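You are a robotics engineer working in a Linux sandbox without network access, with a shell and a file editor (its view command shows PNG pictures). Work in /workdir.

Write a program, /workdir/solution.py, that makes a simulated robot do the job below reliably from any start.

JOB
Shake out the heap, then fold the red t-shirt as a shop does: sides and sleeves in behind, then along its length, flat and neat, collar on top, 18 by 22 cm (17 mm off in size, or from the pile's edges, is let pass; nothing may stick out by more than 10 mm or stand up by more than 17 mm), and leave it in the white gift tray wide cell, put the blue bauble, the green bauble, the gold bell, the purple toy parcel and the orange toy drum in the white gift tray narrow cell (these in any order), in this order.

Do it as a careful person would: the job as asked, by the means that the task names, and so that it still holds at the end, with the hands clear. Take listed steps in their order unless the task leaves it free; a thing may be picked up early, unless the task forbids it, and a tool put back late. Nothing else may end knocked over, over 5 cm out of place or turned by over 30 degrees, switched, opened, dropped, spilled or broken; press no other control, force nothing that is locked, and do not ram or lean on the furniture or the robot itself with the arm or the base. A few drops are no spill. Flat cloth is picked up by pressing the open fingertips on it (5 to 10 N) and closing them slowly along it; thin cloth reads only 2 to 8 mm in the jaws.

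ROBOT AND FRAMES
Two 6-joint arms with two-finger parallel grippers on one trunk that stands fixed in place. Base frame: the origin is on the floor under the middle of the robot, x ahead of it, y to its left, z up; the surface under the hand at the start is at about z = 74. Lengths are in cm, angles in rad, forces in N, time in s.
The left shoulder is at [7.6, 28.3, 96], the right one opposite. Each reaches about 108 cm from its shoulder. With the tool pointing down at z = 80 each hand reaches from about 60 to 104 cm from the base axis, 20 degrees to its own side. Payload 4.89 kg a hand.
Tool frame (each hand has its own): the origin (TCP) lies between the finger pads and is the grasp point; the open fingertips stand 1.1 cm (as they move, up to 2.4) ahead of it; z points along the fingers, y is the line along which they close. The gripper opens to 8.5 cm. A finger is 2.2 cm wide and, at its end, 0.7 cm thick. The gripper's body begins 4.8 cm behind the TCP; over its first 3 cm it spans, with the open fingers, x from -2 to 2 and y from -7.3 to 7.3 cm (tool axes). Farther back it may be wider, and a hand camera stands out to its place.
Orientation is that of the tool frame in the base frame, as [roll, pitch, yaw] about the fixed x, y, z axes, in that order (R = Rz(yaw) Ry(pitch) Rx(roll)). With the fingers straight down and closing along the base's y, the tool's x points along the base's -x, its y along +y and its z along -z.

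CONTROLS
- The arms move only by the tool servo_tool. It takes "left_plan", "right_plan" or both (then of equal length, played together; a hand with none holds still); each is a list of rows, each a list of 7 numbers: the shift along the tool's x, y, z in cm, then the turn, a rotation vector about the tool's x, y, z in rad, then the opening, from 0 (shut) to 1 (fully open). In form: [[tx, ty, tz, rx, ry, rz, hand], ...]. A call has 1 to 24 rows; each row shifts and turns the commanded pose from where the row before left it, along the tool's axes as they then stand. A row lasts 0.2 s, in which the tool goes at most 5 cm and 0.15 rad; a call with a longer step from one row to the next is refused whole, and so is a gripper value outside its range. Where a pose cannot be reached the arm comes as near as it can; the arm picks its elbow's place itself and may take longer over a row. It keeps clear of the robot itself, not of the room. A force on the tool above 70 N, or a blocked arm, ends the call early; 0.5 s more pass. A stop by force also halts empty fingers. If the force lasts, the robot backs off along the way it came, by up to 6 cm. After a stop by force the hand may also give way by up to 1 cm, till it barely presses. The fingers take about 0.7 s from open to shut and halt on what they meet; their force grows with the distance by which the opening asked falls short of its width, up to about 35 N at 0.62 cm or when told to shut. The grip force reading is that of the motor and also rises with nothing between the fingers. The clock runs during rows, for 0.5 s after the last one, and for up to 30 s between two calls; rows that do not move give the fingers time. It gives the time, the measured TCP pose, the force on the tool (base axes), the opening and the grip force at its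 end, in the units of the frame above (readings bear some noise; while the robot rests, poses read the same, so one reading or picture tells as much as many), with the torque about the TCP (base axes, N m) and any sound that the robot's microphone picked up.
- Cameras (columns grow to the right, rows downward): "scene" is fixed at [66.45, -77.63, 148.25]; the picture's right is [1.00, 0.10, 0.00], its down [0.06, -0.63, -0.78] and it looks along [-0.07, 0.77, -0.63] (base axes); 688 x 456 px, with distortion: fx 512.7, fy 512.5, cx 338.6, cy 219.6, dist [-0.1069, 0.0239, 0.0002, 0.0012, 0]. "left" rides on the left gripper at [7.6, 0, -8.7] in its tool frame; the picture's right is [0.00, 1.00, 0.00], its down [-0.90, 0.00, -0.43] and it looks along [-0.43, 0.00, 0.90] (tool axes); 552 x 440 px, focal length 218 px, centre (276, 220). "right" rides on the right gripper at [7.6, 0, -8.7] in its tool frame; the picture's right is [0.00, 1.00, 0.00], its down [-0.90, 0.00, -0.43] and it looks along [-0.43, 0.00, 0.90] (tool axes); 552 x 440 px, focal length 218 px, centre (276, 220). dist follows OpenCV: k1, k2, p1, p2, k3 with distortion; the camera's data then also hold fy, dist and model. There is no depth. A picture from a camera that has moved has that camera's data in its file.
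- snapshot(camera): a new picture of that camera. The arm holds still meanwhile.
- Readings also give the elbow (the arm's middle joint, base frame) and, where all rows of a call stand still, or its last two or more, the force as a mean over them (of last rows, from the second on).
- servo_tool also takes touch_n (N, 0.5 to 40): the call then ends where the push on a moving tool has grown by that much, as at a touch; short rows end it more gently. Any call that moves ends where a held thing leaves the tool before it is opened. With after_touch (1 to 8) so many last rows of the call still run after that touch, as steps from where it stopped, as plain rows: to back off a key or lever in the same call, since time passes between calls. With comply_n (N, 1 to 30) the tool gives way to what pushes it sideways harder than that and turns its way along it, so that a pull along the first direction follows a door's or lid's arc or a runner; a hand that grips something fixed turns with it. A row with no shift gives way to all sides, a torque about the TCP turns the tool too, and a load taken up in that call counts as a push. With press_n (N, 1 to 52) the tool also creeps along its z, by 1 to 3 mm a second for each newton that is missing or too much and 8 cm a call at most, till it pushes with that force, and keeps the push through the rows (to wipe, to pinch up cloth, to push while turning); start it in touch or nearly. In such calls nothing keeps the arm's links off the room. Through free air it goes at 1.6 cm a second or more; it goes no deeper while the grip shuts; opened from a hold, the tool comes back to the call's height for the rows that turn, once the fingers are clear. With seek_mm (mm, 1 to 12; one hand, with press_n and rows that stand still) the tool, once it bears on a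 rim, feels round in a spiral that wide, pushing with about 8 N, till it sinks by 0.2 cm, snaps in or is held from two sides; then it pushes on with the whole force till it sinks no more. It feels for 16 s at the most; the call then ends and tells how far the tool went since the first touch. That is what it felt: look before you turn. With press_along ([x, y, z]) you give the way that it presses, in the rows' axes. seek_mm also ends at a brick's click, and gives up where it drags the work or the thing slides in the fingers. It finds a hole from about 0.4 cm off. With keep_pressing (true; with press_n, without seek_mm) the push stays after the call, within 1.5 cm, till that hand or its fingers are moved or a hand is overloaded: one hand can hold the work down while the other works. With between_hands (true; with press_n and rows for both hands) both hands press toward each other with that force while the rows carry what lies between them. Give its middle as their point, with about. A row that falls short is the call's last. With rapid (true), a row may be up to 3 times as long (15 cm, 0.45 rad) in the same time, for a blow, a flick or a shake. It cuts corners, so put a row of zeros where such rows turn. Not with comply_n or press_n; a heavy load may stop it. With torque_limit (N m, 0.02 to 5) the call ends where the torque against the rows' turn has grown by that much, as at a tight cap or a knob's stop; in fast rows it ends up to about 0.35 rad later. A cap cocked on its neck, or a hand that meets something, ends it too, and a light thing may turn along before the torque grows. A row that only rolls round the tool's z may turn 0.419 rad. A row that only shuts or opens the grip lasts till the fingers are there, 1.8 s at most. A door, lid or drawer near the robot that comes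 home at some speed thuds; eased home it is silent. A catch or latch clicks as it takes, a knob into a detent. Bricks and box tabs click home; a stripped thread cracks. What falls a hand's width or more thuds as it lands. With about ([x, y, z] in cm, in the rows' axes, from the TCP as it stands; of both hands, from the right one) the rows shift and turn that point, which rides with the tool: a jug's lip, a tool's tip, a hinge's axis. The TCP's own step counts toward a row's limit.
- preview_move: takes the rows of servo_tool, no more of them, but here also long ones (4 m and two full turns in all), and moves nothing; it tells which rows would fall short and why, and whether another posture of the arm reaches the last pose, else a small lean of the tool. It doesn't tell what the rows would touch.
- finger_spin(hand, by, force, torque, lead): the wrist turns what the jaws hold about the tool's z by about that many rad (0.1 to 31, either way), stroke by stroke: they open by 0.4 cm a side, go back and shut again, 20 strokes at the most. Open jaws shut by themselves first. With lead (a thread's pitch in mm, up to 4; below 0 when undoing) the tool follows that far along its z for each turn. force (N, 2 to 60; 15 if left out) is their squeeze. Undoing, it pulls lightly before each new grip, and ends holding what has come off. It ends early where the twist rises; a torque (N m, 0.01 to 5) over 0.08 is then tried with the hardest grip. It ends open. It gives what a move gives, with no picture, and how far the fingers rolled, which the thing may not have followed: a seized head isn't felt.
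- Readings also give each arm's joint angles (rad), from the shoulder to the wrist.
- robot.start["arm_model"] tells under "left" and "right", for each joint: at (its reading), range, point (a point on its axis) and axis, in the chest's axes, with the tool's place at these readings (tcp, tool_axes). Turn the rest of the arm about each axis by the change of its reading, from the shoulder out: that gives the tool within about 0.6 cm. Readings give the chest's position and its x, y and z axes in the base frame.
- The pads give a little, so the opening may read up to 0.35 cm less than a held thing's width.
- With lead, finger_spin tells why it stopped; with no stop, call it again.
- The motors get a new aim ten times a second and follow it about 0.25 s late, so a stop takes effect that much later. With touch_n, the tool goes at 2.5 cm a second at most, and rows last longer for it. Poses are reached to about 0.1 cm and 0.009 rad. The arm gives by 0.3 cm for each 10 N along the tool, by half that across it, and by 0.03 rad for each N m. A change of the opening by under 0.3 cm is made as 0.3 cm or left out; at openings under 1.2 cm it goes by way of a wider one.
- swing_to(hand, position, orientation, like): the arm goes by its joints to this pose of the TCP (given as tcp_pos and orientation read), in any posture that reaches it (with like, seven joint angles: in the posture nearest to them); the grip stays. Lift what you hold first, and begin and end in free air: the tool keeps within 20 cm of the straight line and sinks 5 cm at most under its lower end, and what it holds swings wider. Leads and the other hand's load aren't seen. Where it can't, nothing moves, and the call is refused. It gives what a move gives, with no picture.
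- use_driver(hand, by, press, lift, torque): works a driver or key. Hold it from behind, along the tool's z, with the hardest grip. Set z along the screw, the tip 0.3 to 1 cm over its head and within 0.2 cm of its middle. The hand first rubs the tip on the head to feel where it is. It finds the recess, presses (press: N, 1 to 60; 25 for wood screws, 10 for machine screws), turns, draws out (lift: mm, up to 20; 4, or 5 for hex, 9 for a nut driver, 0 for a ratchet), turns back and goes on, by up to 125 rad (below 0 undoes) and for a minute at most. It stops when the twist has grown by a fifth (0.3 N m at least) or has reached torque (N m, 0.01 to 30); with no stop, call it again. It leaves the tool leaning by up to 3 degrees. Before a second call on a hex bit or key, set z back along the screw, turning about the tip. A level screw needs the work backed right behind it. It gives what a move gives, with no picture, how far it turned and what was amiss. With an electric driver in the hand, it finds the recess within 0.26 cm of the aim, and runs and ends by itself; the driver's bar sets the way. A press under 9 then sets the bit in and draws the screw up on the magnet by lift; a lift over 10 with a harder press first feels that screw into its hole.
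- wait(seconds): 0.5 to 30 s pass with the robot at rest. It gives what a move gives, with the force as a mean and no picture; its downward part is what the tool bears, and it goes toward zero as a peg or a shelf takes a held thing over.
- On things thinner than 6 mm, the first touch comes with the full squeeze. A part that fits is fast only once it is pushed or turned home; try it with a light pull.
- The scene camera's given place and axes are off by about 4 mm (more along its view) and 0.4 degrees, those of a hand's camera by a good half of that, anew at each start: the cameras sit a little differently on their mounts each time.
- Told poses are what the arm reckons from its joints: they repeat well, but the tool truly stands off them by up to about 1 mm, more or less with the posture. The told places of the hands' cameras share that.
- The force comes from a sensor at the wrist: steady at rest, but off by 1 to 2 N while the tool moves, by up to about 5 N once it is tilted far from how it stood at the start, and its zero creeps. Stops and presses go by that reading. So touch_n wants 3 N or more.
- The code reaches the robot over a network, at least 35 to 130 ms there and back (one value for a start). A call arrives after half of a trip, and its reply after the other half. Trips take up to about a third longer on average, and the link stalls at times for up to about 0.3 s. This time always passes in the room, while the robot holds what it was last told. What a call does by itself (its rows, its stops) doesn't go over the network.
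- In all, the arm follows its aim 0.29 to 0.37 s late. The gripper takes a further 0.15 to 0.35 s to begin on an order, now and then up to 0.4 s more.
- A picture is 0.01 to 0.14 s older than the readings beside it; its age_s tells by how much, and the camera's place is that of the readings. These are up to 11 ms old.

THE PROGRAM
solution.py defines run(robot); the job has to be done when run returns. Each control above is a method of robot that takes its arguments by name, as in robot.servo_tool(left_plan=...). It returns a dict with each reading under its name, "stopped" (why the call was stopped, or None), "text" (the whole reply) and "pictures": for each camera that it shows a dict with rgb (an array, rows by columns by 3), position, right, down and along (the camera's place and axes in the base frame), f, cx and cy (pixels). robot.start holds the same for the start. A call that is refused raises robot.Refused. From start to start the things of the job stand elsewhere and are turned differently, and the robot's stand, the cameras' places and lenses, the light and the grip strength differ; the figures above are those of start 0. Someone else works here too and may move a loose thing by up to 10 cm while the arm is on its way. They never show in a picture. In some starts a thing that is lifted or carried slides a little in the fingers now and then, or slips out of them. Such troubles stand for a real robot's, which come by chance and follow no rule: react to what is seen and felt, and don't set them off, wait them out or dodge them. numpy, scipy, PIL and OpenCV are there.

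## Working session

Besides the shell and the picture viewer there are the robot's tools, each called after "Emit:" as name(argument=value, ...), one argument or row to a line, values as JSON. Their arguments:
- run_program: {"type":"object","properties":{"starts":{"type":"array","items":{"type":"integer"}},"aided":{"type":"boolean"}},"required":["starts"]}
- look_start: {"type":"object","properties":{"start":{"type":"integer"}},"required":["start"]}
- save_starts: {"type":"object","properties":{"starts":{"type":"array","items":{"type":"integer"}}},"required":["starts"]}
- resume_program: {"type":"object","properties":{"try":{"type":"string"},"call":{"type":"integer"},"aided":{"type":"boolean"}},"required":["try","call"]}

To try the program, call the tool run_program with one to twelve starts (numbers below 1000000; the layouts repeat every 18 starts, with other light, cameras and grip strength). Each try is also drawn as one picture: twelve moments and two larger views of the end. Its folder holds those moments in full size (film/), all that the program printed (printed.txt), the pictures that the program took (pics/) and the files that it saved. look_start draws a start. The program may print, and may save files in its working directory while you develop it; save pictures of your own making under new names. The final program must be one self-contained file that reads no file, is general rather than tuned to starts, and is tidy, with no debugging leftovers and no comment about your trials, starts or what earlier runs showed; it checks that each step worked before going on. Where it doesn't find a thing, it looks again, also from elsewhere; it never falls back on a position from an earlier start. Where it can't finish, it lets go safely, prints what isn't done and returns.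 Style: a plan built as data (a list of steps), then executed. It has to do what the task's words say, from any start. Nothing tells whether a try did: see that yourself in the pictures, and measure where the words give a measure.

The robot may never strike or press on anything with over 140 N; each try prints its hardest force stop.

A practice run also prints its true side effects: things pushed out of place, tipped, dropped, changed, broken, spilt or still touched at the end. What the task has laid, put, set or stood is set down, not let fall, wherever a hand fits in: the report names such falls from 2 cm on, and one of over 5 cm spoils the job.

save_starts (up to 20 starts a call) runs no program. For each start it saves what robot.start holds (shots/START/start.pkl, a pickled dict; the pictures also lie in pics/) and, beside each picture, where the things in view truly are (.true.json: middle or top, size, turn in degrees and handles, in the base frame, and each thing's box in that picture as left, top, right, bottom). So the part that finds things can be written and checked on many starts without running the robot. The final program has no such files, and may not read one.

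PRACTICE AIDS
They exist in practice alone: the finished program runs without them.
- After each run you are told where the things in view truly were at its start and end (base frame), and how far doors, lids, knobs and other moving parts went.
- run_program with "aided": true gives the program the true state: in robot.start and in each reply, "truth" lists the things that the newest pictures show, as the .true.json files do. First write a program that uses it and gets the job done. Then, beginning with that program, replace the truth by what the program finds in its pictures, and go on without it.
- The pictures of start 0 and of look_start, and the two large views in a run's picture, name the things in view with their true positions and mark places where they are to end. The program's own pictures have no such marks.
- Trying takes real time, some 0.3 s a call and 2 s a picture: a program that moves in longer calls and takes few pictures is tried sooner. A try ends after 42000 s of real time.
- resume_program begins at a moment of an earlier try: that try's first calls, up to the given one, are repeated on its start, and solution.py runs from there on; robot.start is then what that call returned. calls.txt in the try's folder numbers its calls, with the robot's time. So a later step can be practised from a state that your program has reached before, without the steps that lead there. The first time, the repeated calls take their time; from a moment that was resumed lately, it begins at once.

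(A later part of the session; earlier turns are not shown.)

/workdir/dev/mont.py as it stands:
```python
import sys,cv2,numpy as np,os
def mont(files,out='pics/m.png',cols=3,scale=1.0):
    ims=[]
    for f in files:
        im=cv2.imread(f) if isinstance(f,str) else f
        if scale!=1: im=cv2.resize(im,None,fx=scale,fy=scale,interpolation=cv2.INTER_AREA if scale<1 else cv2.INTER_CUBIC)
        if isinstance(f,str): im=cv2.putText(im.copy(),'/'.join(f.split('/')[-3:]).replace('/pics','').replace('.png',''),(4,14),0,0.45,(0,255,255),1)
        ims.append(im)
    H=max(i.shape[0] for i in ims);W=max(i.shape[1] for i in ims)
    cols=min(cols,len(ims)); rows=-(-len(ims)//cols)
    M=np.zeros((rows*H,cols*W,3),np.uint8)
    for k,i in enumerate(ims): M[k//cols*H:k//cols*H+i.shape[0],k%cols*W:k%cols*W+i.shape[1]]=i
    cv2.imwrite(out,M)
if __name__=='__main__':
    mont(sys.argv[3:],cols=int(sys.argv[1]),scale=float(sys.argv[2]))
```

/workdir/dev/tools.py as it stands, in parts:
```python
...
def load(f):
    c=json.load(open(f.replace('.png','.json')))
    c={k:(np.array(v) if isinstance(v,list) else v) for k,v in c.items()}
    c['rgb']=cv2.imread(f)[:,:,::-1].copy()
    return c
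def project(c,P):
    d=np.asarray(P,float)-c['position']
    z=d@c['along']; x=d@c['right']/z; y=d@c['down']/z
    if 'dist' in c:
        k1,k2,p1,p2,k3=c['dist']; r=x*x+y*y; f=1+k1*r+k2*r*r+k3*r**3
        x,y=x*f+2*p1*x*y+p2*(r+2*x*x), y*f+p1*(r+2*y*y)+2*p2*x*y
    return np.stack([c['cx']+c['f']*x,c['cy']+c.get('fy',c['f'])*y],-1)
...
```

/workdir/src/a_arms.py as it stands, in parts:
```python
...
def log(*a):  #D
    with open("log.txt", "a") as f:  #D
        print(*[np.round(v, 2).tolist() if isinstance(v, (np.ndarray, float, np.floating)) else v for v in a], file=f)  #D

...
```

View /workdir/pics/m.png

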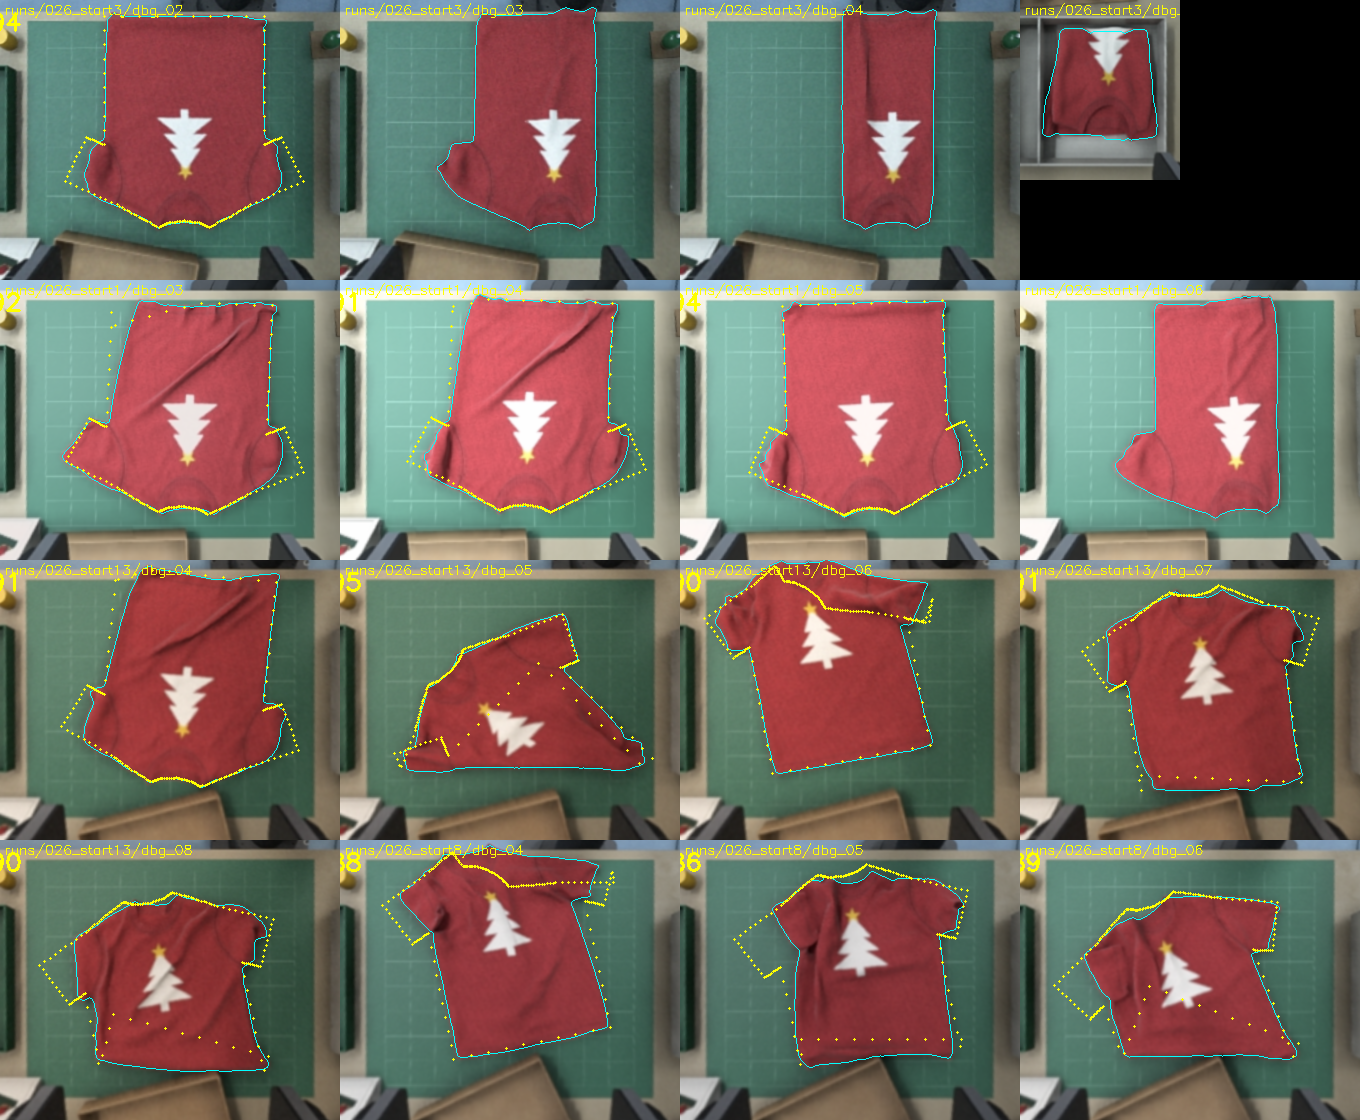

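```bash
cd /workdir; cat dev/e6.py; echo ------; cat dev/e13.py; echo -----; cat src/x_hang.py; for r in 009 010 011 012 013 014 015 016 017; do echo -n "$r: "; for e in dev/e*.py; do if tail -5 $e | diff -q - <(tail -5 runs/${r}_start0/solution.py) >/dev/null; then echo -n "$e "; fi; done; echo; done
```

```text
def side(g, spots, line, ends):
    pinch2(g, spots)
    ways = {}
    for h, (p, R) in spots.items():
        r = p[1] - line
        ways[h] = [(tcp_for((p[0], line + r * np.cos(a)), R, 0.8 * abs(r) * np.sin(a) + 0.8 * a / np.pi), R) for a in np.linspace(0, np.pi, 9)[1:]]
    g.move(step=3, **ways)
    g.snap("scene")
    g.say("over")
    g.fingers(left=0.3, right=0.3)

def run(robot):
    g = Rig(robot)
    m = np.array([53, -27])
    g.move(left=((38, -15, 90), tool(-1.3, 0.4)), right=((72, -41, 90), tool(np.pi / 2)))
    side(g, {"left": ((42, -44.5), tool(-1.3, 0.4)), "right": ((70.8, -41.5), tool(np.pi / 2))}, -35.7, None)
    look(g, m)
    g.move(left=((41, -5, 90), tool(0)), right=((72, -13, 90), tool(0)))
    side(g, {"left": ((42, -8.5), tool(0)), "right": ((72.5, -12.5), tool(0))}, -18.3, None)
    look(g, m)
------
def ridge(g, spots, out, lifts, extra=0.0, width=3.0):
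    grab(g, spots, width=width)
    out = np.array(out, float)
    up, down = {}, {}
    for h, (p, R) in spots.items():
        p = np.array(p, float); H = lifts[h]
        up[h] = [(tcp_for(p - out * (H - 2) * s * s, R, H * s), R) for s in (0.3, 0.6, 0.8, 1.0)]
        down[h] = [(tcp_for(p + out * (extra * (1 - s) - (H - 2) * s ** 1.5), R, 0.6 + (H - 0.6) * s), R) for s in (0.8, 0.6, 0.4, 0.2, 0.0)]
    g.move(step=4, **up)
    g.snap("scene"); g.snap("right")
    g.say("up")
    g.move(step=3, **down)
    g.say("down")
    g.fingers(left=0.3, right=0.3)

def run(robot):
    g = Rig(robot)
    m = np.array([53, -27])
    R = tool(0)
    g.move(left=((36, -15, 92), R), right=((72, -20, 92), R))
    ridge(g, {"left": ((36.2, -17.75), R), "right": ((71.8, -17.75), R)}, (0, 1), dict(left=16, right=12))
    look(g, m)
    g.move(left=((36, -30, 92), R), right=((72, -35, 92), R))
    ridge(g, {"left": ((36.2, -35.75), R), "right": ((71.8, -35.75), R)}, (0, -1), dict(left=14, right=10))
    look(g, m)
-----

INSET, PITCH, TWISTS, TWIST, BITE, PAT = 4.3, 0.4, (), 0.0, 7.0, True
def run(robot):
    job = Job(robot); self = job; arms = job.arms
    job.mat = Mat(Chart(arms.picture("right"), (65, -26), (45, 60), height=0))
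    log("mat", job.mat.centre)
    lay = Lay(job.see_shirt(), np.array([-1.0, 0.07]))
    cell = np.array([66, 23.6])
    side = np.sign(normal(lay.down)[1])
    spots = {h: (lay.place(lay.side(s, 0.5) - s * INSET, lay.collar + TOP_HALF + 0.6), lay.down, -s * normal(lay.down))
             for h, s in zip(HANDS, (side, -side))}
    self.pinch(spots, width=BITE, force=8.0, depth=0.7, pitch=PITCH)
    way = np.sign(lay.down[0])
    for hand in HANDS:
        self.grasp[hand] = turn([0, 0, -bearing(way * lay.down)]) @ self.grasp[hand]
    apart, middle = self.apart() + 0.2, (arms.spot("left") + arms.spot("right")) / 2
    log("apart", apart)
    self.carry_level([(middle, 14), (middle, 28), (cell - 9 * way * AHEAD, 28)], apart)
    arms.picture("left"); arms.truth()
    base = dict(self.grasp)
    for twist in TWISTS:
        for h, s in zip(HANDS, (1, -1)):
            self.grasp[h] = turn([-s * twist, 0, 0]) @ base[h]
        self.carry_level([(cell - 9 * way * AHEAD, 28)], apart)
        log("twist", twist); arms.picture("left"); arms.truth()
    self.carry_level([(cell + way * x * AHEAD, height) for x, height in
                      ((-9, 22.5), (-12, 22.2), (-11.5, 20.5), (-8, 17.8), (0, 11.5), (7.0, 5.5), (9.8 - (BITE - 4) * 0.4, 2.0))], apart, step=3.0)
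    arms.say("laid")
    self.release(2.4)
    def views():
        self.view_from("left", (*(cell + (6, -4)), 94), fingers_down(0, -0.3))
        self.view_from("left", (*(cell + (6, 4)), 94), fingers_down(0, -0.3))
        self.view_from("left", (*(cell + (6, 0)), 100), fingers_down(0, -0.3))
        arms.truth()
    views()
    if PAT:
        R = fingers_down()
        for dx, dy in ((-9.5, -6.5), (-9.5, 0), (-9.5, 6.5), (4, 6.5), (4, -6.5)):
            spot = cell + (dx, dy)
            arms.move({"left": [(tcp_over(spot, 5, R), R, 2.0)]})
            arms.move({"left": [(tcp_over(spot, 0.3, R),)]}, step=0.5, touch_n=6)
            arms.say("pat")
            arms.move({"left": [(tcp_over(spot, 5, R),)]})
        views()
009: dev/e8.py 
010: dev/e9.py 
011: 
012: 
013: dev/e10.py 
014: dev/e11.py 
015: dev/e12.py 
016: dev/e13.py 
017: dev/e14.py 
```

```bash
cd /workdir; for r in 005 006 007 011 012; do echo "$r: $(tail -4 runs/${r}_start0/solution.py | tr '\n' ' ' | cut -c1-200)"; ls runs/${r}_start0/pics | grep png | tr '\n' ' '; echo; done; cat dev/e10.py dev/e11.py dev/e12.py
```

```text
005:     g.snap("scene")     g.say("flat")     g.move(right=((m[0] + 8, m[1], 95), tool(0, -0.3)))     g.snap("right") 
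018_scene.png 023_right.png 024_scene.png 026_right.png 
006:     g.fingers(left=0.5, right=0.5)     g.move(left=[((72, yl, 90),), ((m[0], m[1] + 45, 110), tool(0), 1)], right=[((72, yr, 90),), ((m[0] + 10, m[1], 108), tool(0, -0.3), 1)])     g.snap("right")    
028_right.png 034_left.png 035_right.png 037_scene.png 038_left.png 043_right.png 
007:     look(g, m)     g.move(left=((41, -5, 90), tool(0)), right=((72, -13, 90), tool(0)))     side(g, {"left": ((42, -8.5), tool(0)), "right": ((72.5, -12.5), tool(0))}, -18.3, None)     look(g, m) 
046_right.png 054_scene.png 058_right.png 065_scene.png 069_right.png 
011:     g.snap("left"); g.snap("right")     g.fingers(left=0.4, right=0.4)     g.move(**{h: (g.pos(h) + (-4, 0, 1),) for h in HANDS})     closeup(g, 62, -27, 95) 
047_right.png 054_left.png 055_right.png 057_left.png 058_right.png 063_right.png 
012:     flip(g, spots, {h: np.array(p) - (13.5, 0) for h, (p, R) in spots.items()}, dict(left=6, right=6), drop=2.5)     g.snap("left"); g.snap("right")     g.fingers(left=0.7, right=0.7)     closeup(g, 6
047_right.png 054_left.png 055_right.png 057_left.png 058_right.png 062_right.png 
def run(robot):
    g = Rig(robot)
    R = tool(0, -0.5)
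    spots = {"left": ((64.0, -14.3), R), "right": ((63.1, -40), R)}
    g.move(left=((62, -13, 85), R), right=((62, -39, 85), R))
    grab(g, spots)
    g.snap("left"); g.snap("right")
    flip(g, spots, {h: np.array(p) - (15, 0) for h, (p, R) in spots.items()}, dict(left=6.5, right=6.5), turn=(0, -1.15, 0), drop=1.5)
    g.snap("left"); g.snap("right")
    g.fingers(left=0.4, right=0.4)
    g.move(**{h: (g.pos(h) + (-3, 0, 1.5),) for h in HANDS})
    closeup(g, 52, -27, 95)
def run(robot):
    g = Rig(robot)
    spots = {"left": ((63.3, -13.3), tool(-np.pi / 2)), "right": ((62.3, -41.3), tool(np.pi / 2))}
    g.move(left=((62, -13, 85), spots["left"][1]), right=((62, -39, 85), spots["right"][1]))
    grab(g, spots, width=2.2)
    g.snap("left"); g.snap("right")
    flip(g, spots, {h: np.array(p) - (13.5, 0) for h, (p, R) in spots.items()}, dict(left=6, right=6), drop=2.5)
    g.snap("left"); g.snap("right")
    g.fingers(left=0.7, right=0.7)
    closeup(g, 52, -27, 95)
def run(robot):
    g = Rig(robot)
    g.grip = dict(left=0, right=0)
    g.fingers(left=0.35, right=0.35)
    g.snap("left"); g.snap("right")
    g.move(step=1.5, **{h: [((g.pos(h)[0], g.pos(h)[1], 77.3),), ((g.pos(h)[0] - 6, g.pos(h)[1], 77.3),)] for h in HANDS})
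    g.say("over")
    g.snap("left"); g.snap("right")
    closeup(g, 52, -27, 95)
```

```bash
cd /workdir; python3 dev/mont.py 3 1.0 runs/007_start0/pics/058_right.png runs/007_start0/pics/069_right.png runs/011_start0/pics/063_right.png runs/012_start0/pics/062_right.png $(ls runs/014_start0/pics/*right.png | tail -1) $(ls runs/015_start0/pics/*right.png | tail -1)
```

```text
(no output)
```

View /workdir/pics/m.png

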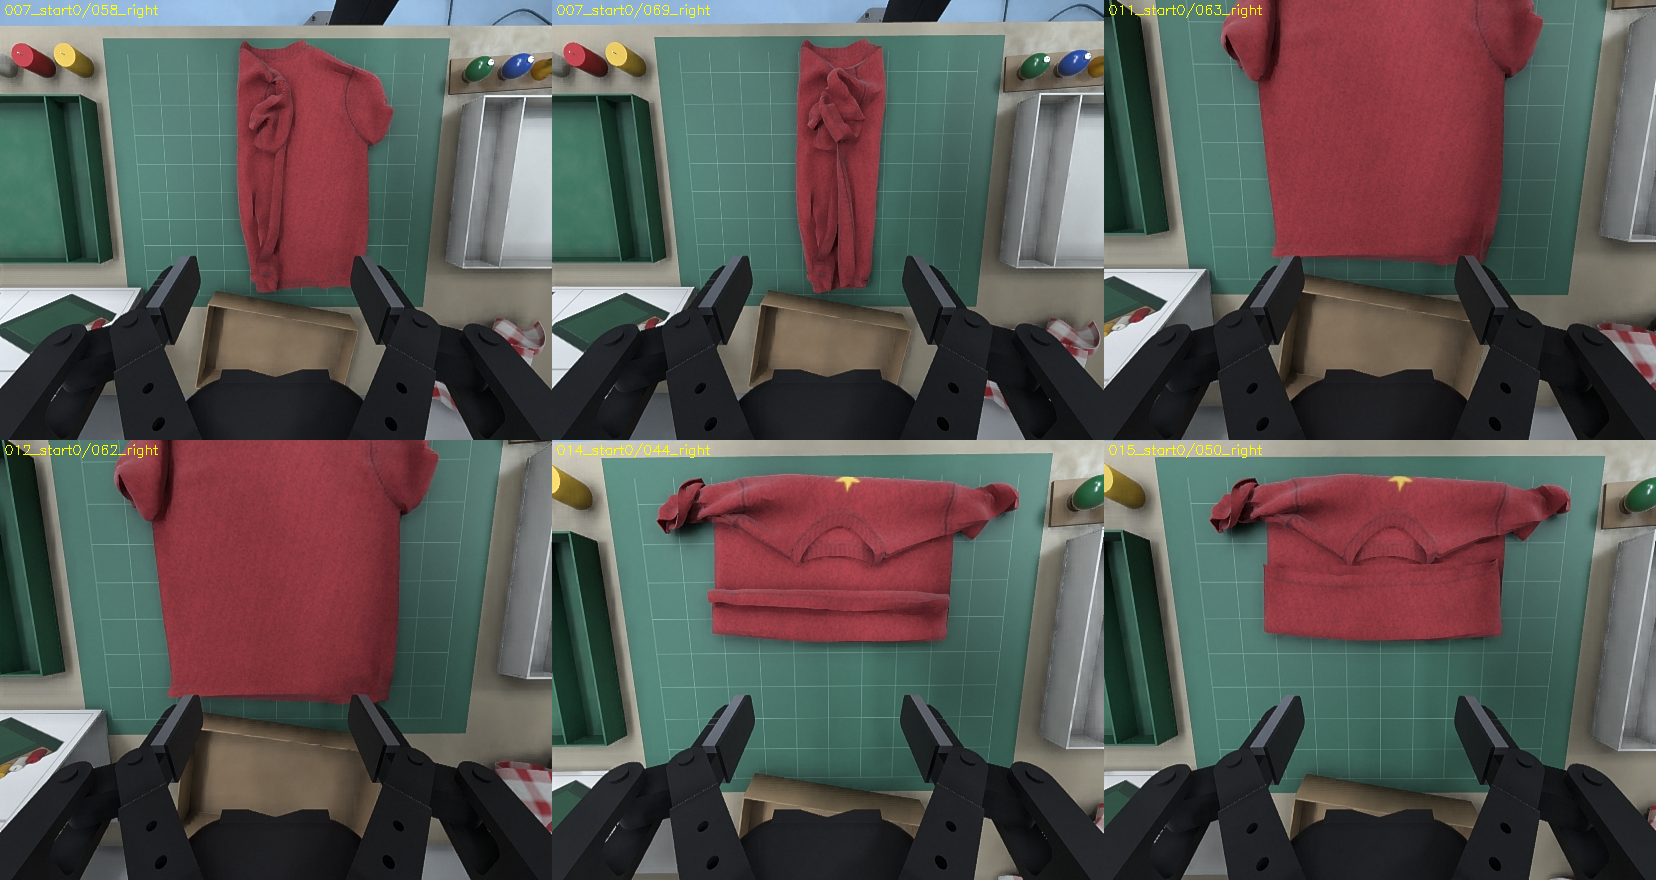

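```bash
cd /workdir; for r in 019 020 021 022; do echo "== $r $(grep -h '^INSET' runs/${r}_start12/solution.py)"; grep "TRUE\|twist\|apart" runs/${r}_start12/log.txt | cut -c1-150; ls runs/${r}_start12/pics | grep png | tail -22 | tr '\n' ' '; echo; done; ls runs/026_start3/pics | grep png | tr '\n' ' '
```

```text
== 019 INSET, PITCH, TWISTS, TWIST = 5.0, 0.2, (0.15, 0.3), 0.0
     TRUE [[41.5, -18.0, 74.2], [43.3, -22.1, 75.0], [77.7, -24.8, 74.2], [73.8, -20.1, 74.6]] neck [84.2, -22.3, 74.5] top 77.0 open 0.48
apart 7.23
104_scene.png 105_right.png 107_right.png 108_scene.png 
== 020 INSET, PITCH, TWISTS, TWIST = 4.3, 0.4, (), 0.0
     TRUE [[41.5, -18.0, 74.2], [43.3, -22.1, 75.0], [77.7, -24.8, 74.2], [73.8, -20.1, 74.6]] neck [84.2, -22.3, 74.5] top 77.0 open 0.48
apart 7.92
     TRUE [[73.6, 26.9, 80.2], [73.8, 21.7, 81.9], [75.3, 21.4, 87.3], [73.6, 22.9, 89.0]] neck [77.8, 23.4, 83.3] top 104.0 open 0.11
twist 0.0
     TRUE [[73.7, 27.1, 80.5], [73.8, 21.9, 82.3], [75.3, 21.6, 87.7], [73.6, 23.2, 89.3]] neck [77.8, 23.6, 83.6] top 104.3 open 0.11
     TRUE [[74.9, 28.3, 74.9], [73.2, 20.1, 76.4], [70.3, 20.9, 75.1], [67.7, 22.8, 75.5]] neck [74.6, 23.9, 75.2] top 78.5 open 0.25
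105_scene.png 106_right.png 108_right.png 109_scene.png 115_left.png 116_scene.png 118_left.png 119_scene.png 123_left.png 124_scene.png 
== 021 INSET, PITCH, TWISTS, TWIST = 4.3, 0.35, (), 0.3
     TRUE [[41.5, -18.0, 74.2], [43.3, -22.1, 75.0], [77.7, -24.8, 74.2], [73.8, -20.1, 74.6]] neck [84.2, -22.3, 74.5] top 77.0 open 0.48
apart 7.99
     TRUE [[72.9, 26.0, 80.4], [73.2, 21.3, 81.7], [75.1, 21.8, 87.2], [73.3, 23.5, 89.6]] neck [78.9, 23.3, 83.5] top 103.9 open 0.11
twist 0.3
     TRUE [[71.9, 23.9, 81.4], [72.4, 22.7, 82.8], [75.4, 21.1, 87.9], [72.7, 23.1, 90.5]] neck [79.1, 25.2, 84.3] top 104.7 open 0.1
     TRUE [[74.8, 23.7, 75.6], [74.3, 17.3, 75.6], [70.8, 21.6, 76.6], [66.9, 22.7, 75.6]] neck [74.3, 24.0, 76.8] top 79.6 open 0.23
105_scene.png 106_right.png 108_right.png 109_scene.png 115_left.png 116_scene.png 118_left.png 119_scene.png 123_left.png 124_scene.png 
== 022 INSET, PITCH, TWISTS, TWIST, BITE, PAT = 4.3, 0.4, (), 0.0, 7.0, True
     TRUE [[41.5, -18.0, 74.2], [43.3, -22.1, 75.0], [77.7, -24.8, 74.2], [73.8, -20.1, 74.6]] neck [84.2, -22.3, 74.5] top 77.0 open 0.48
apart 8.33
     TRUE [[72.3, 25.8, 82.0], [72.9, 22.4, 83.4], [76.1, 23.0, 88.9], [72.5, 23.4, 91.3]] neck [79.2, 25.3, 85.6] top 105.5 open 0.11
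     TRUE [[74.1, 25.5, 75.5], [71.9, 21.3, 75.4], [70.0, 22.4, 75.8], [65.8, 23.8, 75.9]] neck [74.1, 24.6, 75.3] top 79.3 open 0.24
     TRUE [[74.3, 25.4, 75.4], [72.6, 21.3, 75.2], [70.4, 22.3, 75.8], [65.9, 23.8, 75.9]] neck [74.6, 24.4, 75.2] top 78.6 open 0.26
105_scene.png 106_right.png 108_right.png 109_scene.png 115_left.png 116_scene.png 120_left.png 122_left.png 125_left.png 126_scene.png 145_left.png 147_left.png 149_left.png 150_scene.png 
000_left.png 000_right.png 000_scene.png 002_right.png 004_right.png 007_right.png 008_scene.png 018_scene.png 022_left.png 038_right.png 039_scene.png 055_right.png 056_scene.png 067_right.png 068_scene.png 078_right.png 079_scene.png 081_left.png 089_left.png 104_left.png 105_scene.png 109_right.png 112_right.png 116_right.png 119_right.png 122_right.png 135_right.png 138_right.png 142_right.png 145_right.png 148_right.png 151_right.png 154_right.png 167_right.png 171_right.png 174_right.png 177_right.png 190_right.png 193_right.png 196_right.png 200_right.png 213_right.png 216_right.png 219_right.png 222_right.png 234_right.png 237_right.png 240_right.png 243_right.png 256_right.png 259_right.png 262_right.png 265_right.png 
```

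```bash
cd /workdir; python3 - <<'E'
import sys; sys.path.insert(0,'dev')
from tools import *
ims=[]
for f,p in [('runs/020_start12/pics/116_scene.png',(75,23,90)),('runs/022_start12/pics/116_scene.png',(75,23,90))]:
    c=load(f); u=project(c,np.array(p,float)).astype(int); im=cv2.imread(f); im=np.pad(im,((80,80),(80,80),(0,0)))[u[1]+80-70:u[1]+80+70,u[0]+80-85:u[0]+80+85]
    ims.append(cv2.resize(im,(552,440),interpolation=cv2.INTER_CUBIC))
ims+=[cv2.imread(f) for f in ['runs/022_start12/pics/115_left.png','runs/026_start3/pics/089_left.png','runs/022_start12/pics/149_left.png','runs/020_start12/pics/123_left.png']]
mont(ims,out='/workdir/pics/m.png',cols=3)
E
```

```text
(no output)
```

View /workdir/pics/m.png

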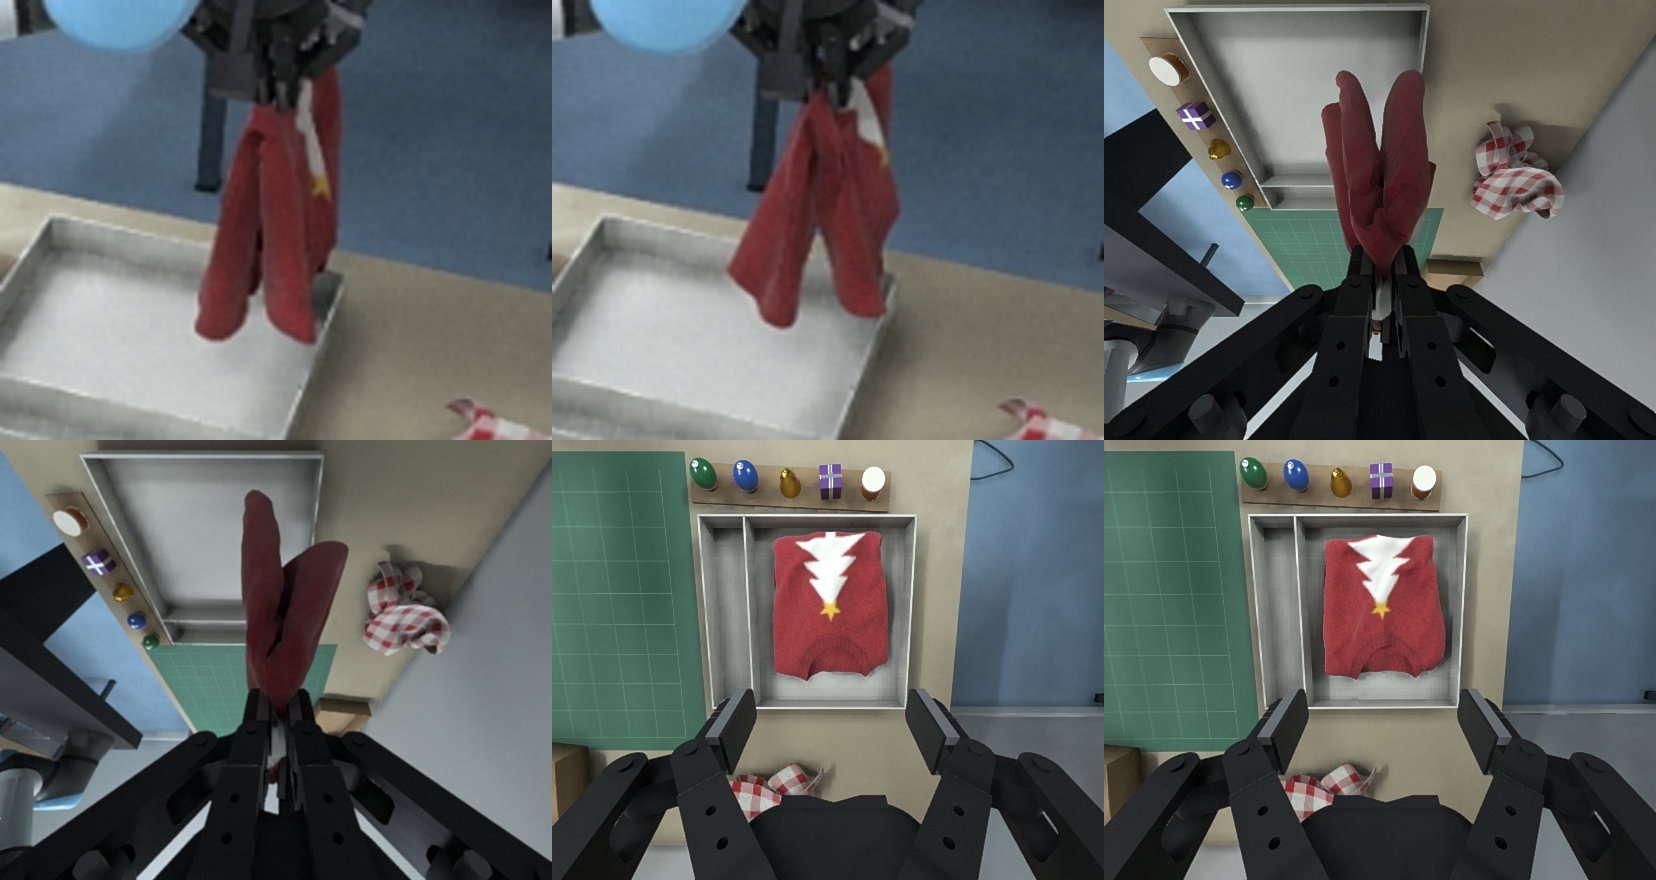

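```bash
cd /workdir; cat > dev/spans.py <<'E'
import re,sys,glob,numpy as np
for d in sorted(glob.glob('/workdir/runs/'+sys.argv[1])):
    kind='first'; pin=None; out=''; tr=None
    for l in open(d+'/log.txt'):
        m=re.match(r'\s+(pinch|taut|lost|laid) t=\S+ l(\[.*?\]) F(\[.*?\]) o=(\S+) g=(\d+) r(\[.*?\]) F(\[.*?\]) o=(\S+) g=(\d+)',l)
        if l.startswith('round'): kind=l.split()[1]
        if l.startswith('end'): kind='first'
        if 'TRUE' in l: tr=np.array(eval(l.split('TRUE')[1].split('neck')[0]))
        if m:
            L,R=np.array(eval(m[2])),np.array(eval(m[6])); sp=np.linalg.norm(L-R)
            if m[1]=='pinch':
                pin=(sp,m[4],m[8]); ins=[]
                if kind!='first':
                    C=tr[:2] if kind=='hem' else tr[2:]
                    ins=[round(float(np.linalg.norm(C[:,:2]-P[:2],axis=1).min()),1) for P in (L,R)]+[round(float(np.linalg.norm(C[0]-C[1])),1)]
            elif m[1] in('taut','lost'):
                out='%s %-7s pinch %.1f o %s %s ins %s | %s %.1f Fy %d %d o %s %s g %s %s'%(d[-7:],kind,*pin,ins,m[1],sp,eval(m[3])[1],eval(m[7])[1],m[4],m[8],m[5],m[9])
                if m[1]=='lost': print(out)
        if l.startswith('drape'):
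            print(out,'| m',l.split('match')[1].split()[0],'tr',l.split('trail')[1].split()[0],'hem %.1f'%np.linalg.norm(tr[0]-tr[1]))
E
python3 dev/spans.py '026_*' | sort -k2,2 -s | cut -c1-150
```

```text
_start1 first   pinch 38.7 o 0.49 0.33 ins [] | taut 46.0 Fy -3 3 o 0.43 0.40 g 21 4 | m 0.94 tr -1 hem 28.2
_start1 first   pinch 41.5 o 0.40 0.36 ins [] | taut 47.4 Fy -2 3 o 0.40 0.40 g 6 8 | m 0.95 tr -1 hem 30.8
start10 first   pinch 42.2 o 0.35 0.43 ins [] | taut 48.0 Fy -3 3 o 0.35 0.43 g 38 10 | m 0.95 tr -1 hem 30.5
start11 first   pinch 35.4 o 0.41 0.20 ins [] | taut 47.9 Fy -3 3 o 0.41 0.20 g 7 6 | m 0.94 tr -1 hem 27.7
start12 first   pinch 44.1 o 0.43 0.24 ins [] | lost 53.2 Fy 0 1 o 0.43 0.00 g 29 24
start12 first   pinch 36.2 o 0.41 0.36 ins [] | lost 48.6 Fy 1 1 o 0.41 0.00 g 10 23
start12 first   pinch 40.8 o 0.36 0.36 ins [] | taut 46.9 Fy -2 3 o 0.36 0.36 g 8 10 | m 0.94 tr -1 hem 27.0
start13 first   pinch 31.1 o 0.40 0.16 ins [] | taut 45.4 Fy -2 2 o 0.40 0.16 g 22 22 | m 0.91 tr -1 hem 26.9
start13 first   pinch 39.4 o 0.36 0.43 ins [] | taut 45.7 Fy -3 2 o 0.36 0.43 g 23 23 | m 0.95 tr -1 hem 18.4
start14 first   pinch 45.2 o 0.45 0.45 ins [] | taut 51.3 Fy -2 2 o 0.45 0.45 g 34 8 | m 0.93 tr -1 hem 28.4
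start15 first   pinch 34.6 o 0.36 0.36 ins [] | taut 45.0 Fy -2 2 o 0.36 0.39 g 5 8 | m 0.95 tr -1 hem 27.3
start15 first   pinch 37.3 o 0.48 0.75 ins [] | taut 41.7 Fy -2 3 o 0.48 0.75 g 16 24 | m 0.95 tr -1 hem 30.1
start16 first   pinch 38.8 o 0.40 0.29 ins [] | taut 48.0 Fy -3 2 o 0.40 0.32 g 8 10 | m 0.93 tr -1 hem 28.6
start17 first   pinch 42.0 o 0.33 0.48 ins [] | taut 52.5 Fy -3 3 o 0.33 0.48 g 20 20 | m 0.93 tr -1 hem 28.4
start17 first   pinch 32.0 o 0.39 0.36 ins [] | taut 39.0 Fy -3 3 o 0.21 0.36 g 20 20 | m 0.76 tr -1 hem 15.1
start17 first   pinch 41.7 o 0.24 0.33 ins [] | taut 48.1 Fy -3 3 o 0.24 0.36 g 20 20 | m 0.95 tr -1 hem 27.9
start17 first   pinch 38.4 o 0.45 0.39 ins [] | taut 46.4 Fy -3 3 o 0.39 0.33 g 5 20 | m 0.91 tr -1 hem 28.0
_start3 first   pinch 45.2 o 0.39 0.37 ins [] | taut 50.7 Fy -3 4 o 0.37 0.37 g 10 10 | m 0.94 tr -1 hem 31.1
_start5 first   pinch 35.5 o 0.52 0.35 ins [] | taut 44.7 Fy -2 3 o 0.49 0.41 g 24 7 | m 0.94 tr -1 hem 26.2
_start8 first   pinch 45.7 o 0.32 0.41 ins [] | taut 52.4 Fy -2 3 o 0.32 0.41 g 29 9 | m 0.94 tr -1 hem 29.6
_start8 first   pinch 21.5 o 0.61 0.43 ins [] | taut 31.7 Fy -2 2 o 0.55 0.43 g 28 29 | m 0.71 tr -1 hem 21.4
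_start8 first   pinch 42.2 o 0.23 0.35 ins [] | taut 49.6 Fy -3 4 o 0.23 0.41 g 29 9 | m 0.94 tr -1 hem 21.4
_start8 first   pinch 41.5 o 0.35 0.35 ins [] | taut 50.0 Fy -3 3 o 0.35 0.41 g 28 8 | m 0.95 tr -1 hem 30.2
_start1 hem     pinch 28.9 o 0.40 0.26 ins [2.1, 1.6, 30.8] | taut 32.8 Fy -4 3 o 0.23 0.23 g 20 18 | m 0.92 tr 1.0 hem 27.1
_start1 hem     pinch 25.3 o 0.63 0.33 ins [1.9, 2.3, 27.1] | taut 33.1 Fy -3 3 o 0.40 0.33 g 21 21 | m 0.91 tr 1.0 hem 28.0
_start1 hem     pinch 25.9 o 0.43 0.26 ins [2.4, 2.0, 28.0] | taut 32.5 Fy -2 3 o 0.43 0.26 g 5 21 | m 0.94 tr 1.0 hem 30.3
start10 hem     pinch 29.0 o 0.39 0.31 ins [1.9, 1.8, 30.5] | taut 32.0 Fy -2 3 o 0.23 0.31 g 38 10 | m 0.93 tr 1.0 hem 30.9
start11 hem     pinch 29.3 o 0.28 0.43 ins [1.9, 1.6, 30.2] | taut 33.0 Fy -3 3 o 0.24 0.41 g 23 5 | m 0.92 tr 1.0 hem 27.8
start12 hem     pinch 27.3 o 0.60 0.17 ins [0.9, 0.5, 27.0] | taut 30.7 Fy -2 3 o 0.36 0.17 g 29 29 | m 0.92 tr 1.0 hem 25.6
start12 hem     pinch 26.2 o 0.41 0.29 ins [0.9, 1.6, 25.6] | taut 33.7 Fy -3 3 o 0.36 0.24 g 29 5 | m 0.91 tr 1.0 hem 24.1
start12 hem     pinch 24.6 o 0.36 0.36 ins [0.8, 1.4, 24.1] | taut 33.7 Fy -3 3 o 0.36 0.24 g 29 4 | m 0.91 tr 1.0 hem 24.2
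start12 hem     pinch 26.2 o 0.67 0.24 ins [1.1, 1.7, 24.2] | taut 34.1 Fy -2 2 o 0.31 0.24 g 29 11 | m 0.93 tr 1.0 hem 29.6
start13 hem     pinch 29.2 o 0.20 0.20 ins [1.7, 0.7, 30.8] | taut 34.2 Fy -2 3 o 0.16 0.20 g 24 22 | m 0.91 tr 1.0 hem 26.6
start13 hem     pinch 26.3 o 0.24 0.43 ins [1.6, 2.6, 26.6] | lost 36.3 Fy 0 1 o 0.24 0.00 g 22 18
start13 hem     pinch 29.2 o 0.16 0.40 ins [2.9, 3.3, 31.9] | taut 33.5 Fy -3 3 o 0.16 0.20 g 22 23 | m 0.91 tr -1.0 hem 28.2
start13 hem     pinch 28.8 o 0.32 0.29 ins [1.3, 7.2, 28.2] | taut 33.1 Fy -2 2 o 0.32 0.24 g 23 4 | m 0.9 tr -1.0 hem 28.2
start14 hem     pinch 30.1 o 0.17 0.24 ins [2.3, 1.9, 32.4] | taut 34.2 Fy -3 2 o 0.10 0.21 g 34 34 | m 0.92 tr 1.0 hem 26.6
start15 hem     pinch 28.3 o 0.24 0.24 ins [2.4, 1.0, 30.1] | taut 31.6 Fy -3 3 o 0.21 0.24 g 21 24 | m 0.94 tr 1.0 hem 29.9
start16 hem     pinch 30.2 o 0.40 0.20 ins [2.4, 1.9, 32.3] | taut 34.0 Fy -4 3 o 0.40 0.20 g 11 14 | m 0.93 tr 1.0 hem 28.2
start17 hem     pinch 29.6 o 0.36 0.27 ins [2.2, 2.2, 31.4] | taut 34.1 Fy -1 0 o 0.09 0.27 g 0 4 | m 0.66 tr 1.0 hem 22.0
start17 hem     pinch 25.5 o 0.36 0.24 ins [2.2, 2.2, 27.9] | taut 31.5 Fy -4 3 o 0.33 0.24 g 20 20 | m 0.89 tr 1.0 hem 25.8
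start17 hem     pinch 26.3 o 0.72 0.45 ins [2.8, 1.9, 28.0] | taut 30.2 Fy -3 2 o 0.36 0.24 g 20 20 | m 0.89 tr 1.0 hem 28.0
_start3 hem     pinch 28.7 o 0.39 0.37 ins [2.7, 1.6, 31.1] | taut 32.1 Fy -3 2 o 0.39 0.32 g 14 9 | m 0.94 tr 1.0 hem 30.5
_start5 hem     pinch 28.9 o 0.35 0.49 ins [2.3, 1.1, 30.8] | taut 32.6 Fy -3 3 o 0.32 0.41 g 8 5 | m 0.93 tr 1.0 hem 28.3
_start8 hem     pinch 28.2 o 0.23 0.20 ins [1.9, 3.4, 29.4] | taut 32.4 Fy -3 3 o 0.20 0.20 g 29 28 | m 0.86 tr -1.0 hem 27.5
_start8 hem     pinch 30.6 o 0.55 0.23 ins [2.6, 12.7, 27.5] | taut 35.6 Fy -3 4 o 0.20 0.23 g 29 29 | m 0.89 tr -1.0 hem 25.4
_start1 sleeves pinch 41.1 o 0.36 0.59 ins [1.4, 2.1, 41.0] | lost 48.3 Fy -1 1 o 0.00 0.40 g 17 21
start11 sleeves pinch 43.8 o 0.32 0.32 ins [1.5, 1.9, 46.0] | taut 51.4 Fy -3 3 o 0.28 0.32 g 23 23 | m 0.95 tr 1.0 hem 31.4
start11 sleeves pinch 40.9 o 0.48 0.36 ins [3.0, 4.1, 47.3] | taut 46.2 Fy -3 3 o 0.48 0.36 g 4 22 | m 0.92 tr -1.0 hem 30.2
start13 sleeves pinch 40.9 o 0.29 0.40 ins [1.2, 1.5, 42.2] | taut 50.6 Fy -1 2 o 0.29 0.36 g 22 8 | m 0.95 tr 1.0 hem 31.4
start13 sleeves pinch 42.2 o 0.43 0.53 ins [3.0, 1.5, 46.0] | taut 48.7 Fy -3 3 o 0.43 0.53 g 22 4 | m 0.95 tr -1.0 hem 30.8
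start13 sleeves pinch 39.7 o 0.29 0.40 ins [1.0, 1.3, 41.2] | taut 46.2 Fy -3 3 o 0.24 0.40 g 23 22 | m 0.9 tr 1.0 hem 31.9
start14 sleeves pinch 44.4 o 0.28 0.28 ins [1.6, 1.9, 47.5] | taut 49.8 Fy -2 2 o 0.28 0.28 g 34 34 | m 0.95 tr 1.0 hem 32.4
start14 sleeves pinch 41.6 o 0.56 0.35 ins [3.2, 2.9, 47.2] | taut 47.0 Fy -2 3 o 0.53 0.35 g 24 34 | m 0.94 tr -1.0 hem 32.4
start15 sleeves pinch 42.3 o 0.27 0.27 ins [1.4, 2.2, 45.2] | taut 50.8 Fy -2 3 o 0.27 0.27 g 25 24 | m 0.94 tr 1.0 hem 31.2
start15 sleeves pinch 40.4 o 0.36 0.63 ins [2.9, 3.4, 45.9] | lost 48.8 Fy 0 1 o 0.33 0.00 g 25 18
start16 sleeves pinch 44.3 o 0.36 0.43 ins [1.4, 1.6, 47.0] | taut 50.4 Fy -3 3 o 0.36 0.24 g 9 37 | m 0.96 tr 1.0 hem 32.3
start16 sleeves pinch 43.3 o 0.40 0.48 ins [2.7, 3.1, 48.4] | taut 46.8 Fy -3 2 o 0.40 0.48 g 37 11 | m 0.94 tr -1.0 hem 32.3
start17 sleeves pinch 40.6 o 0.33 0.27 ins [1.3, 3.3, 43.5] | taut 48.5 Fy -3 3 o 0.27 0.24 g 20 17 | m 0.93 tr 1.0 hem 31.2
start17 sleeves pinch 40.7 o 0.45 0.33 ins [2.0, 2.0, 43.7] | taut 49.8 Fy -3 3 o 0.45 0.33 g 20 20 | m 0.96 tr -1.0 hem 31.4
_start5 sleeves pinch 41.6 o 0.32 0.32 ins [2.0, 1.3, 43.0] | taut 51.0 Fy -2 3 o 0.32 0.32 g 24 24 | m 0.96 tr 1.0 hem 31.7
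_start5 sleeves pinch 42.0 o 0.49 0.43 ins [3.3, 1.9, 47.1] | taut 48.1 Fy -2 2 o 0.49 0.41 g 5 24 | m 0.93 tr -1.0 hem 30.8
_start8 sleeves pinch 43.2 o 0.41 0.43 ins [1.3, 2.8, 46.8] | lost 49.0 Fy 0 0 o 0.00 0.43 g 18 4
_start8 sleeves pinch 33.8 o 0.43 0.20 ins [1.0, 3.0, 36.0] | taut 39.0 Fy -3 4 o 0.23 0.17 g 29 29 | m 0.88 tr 1.0 hem 29.4
```

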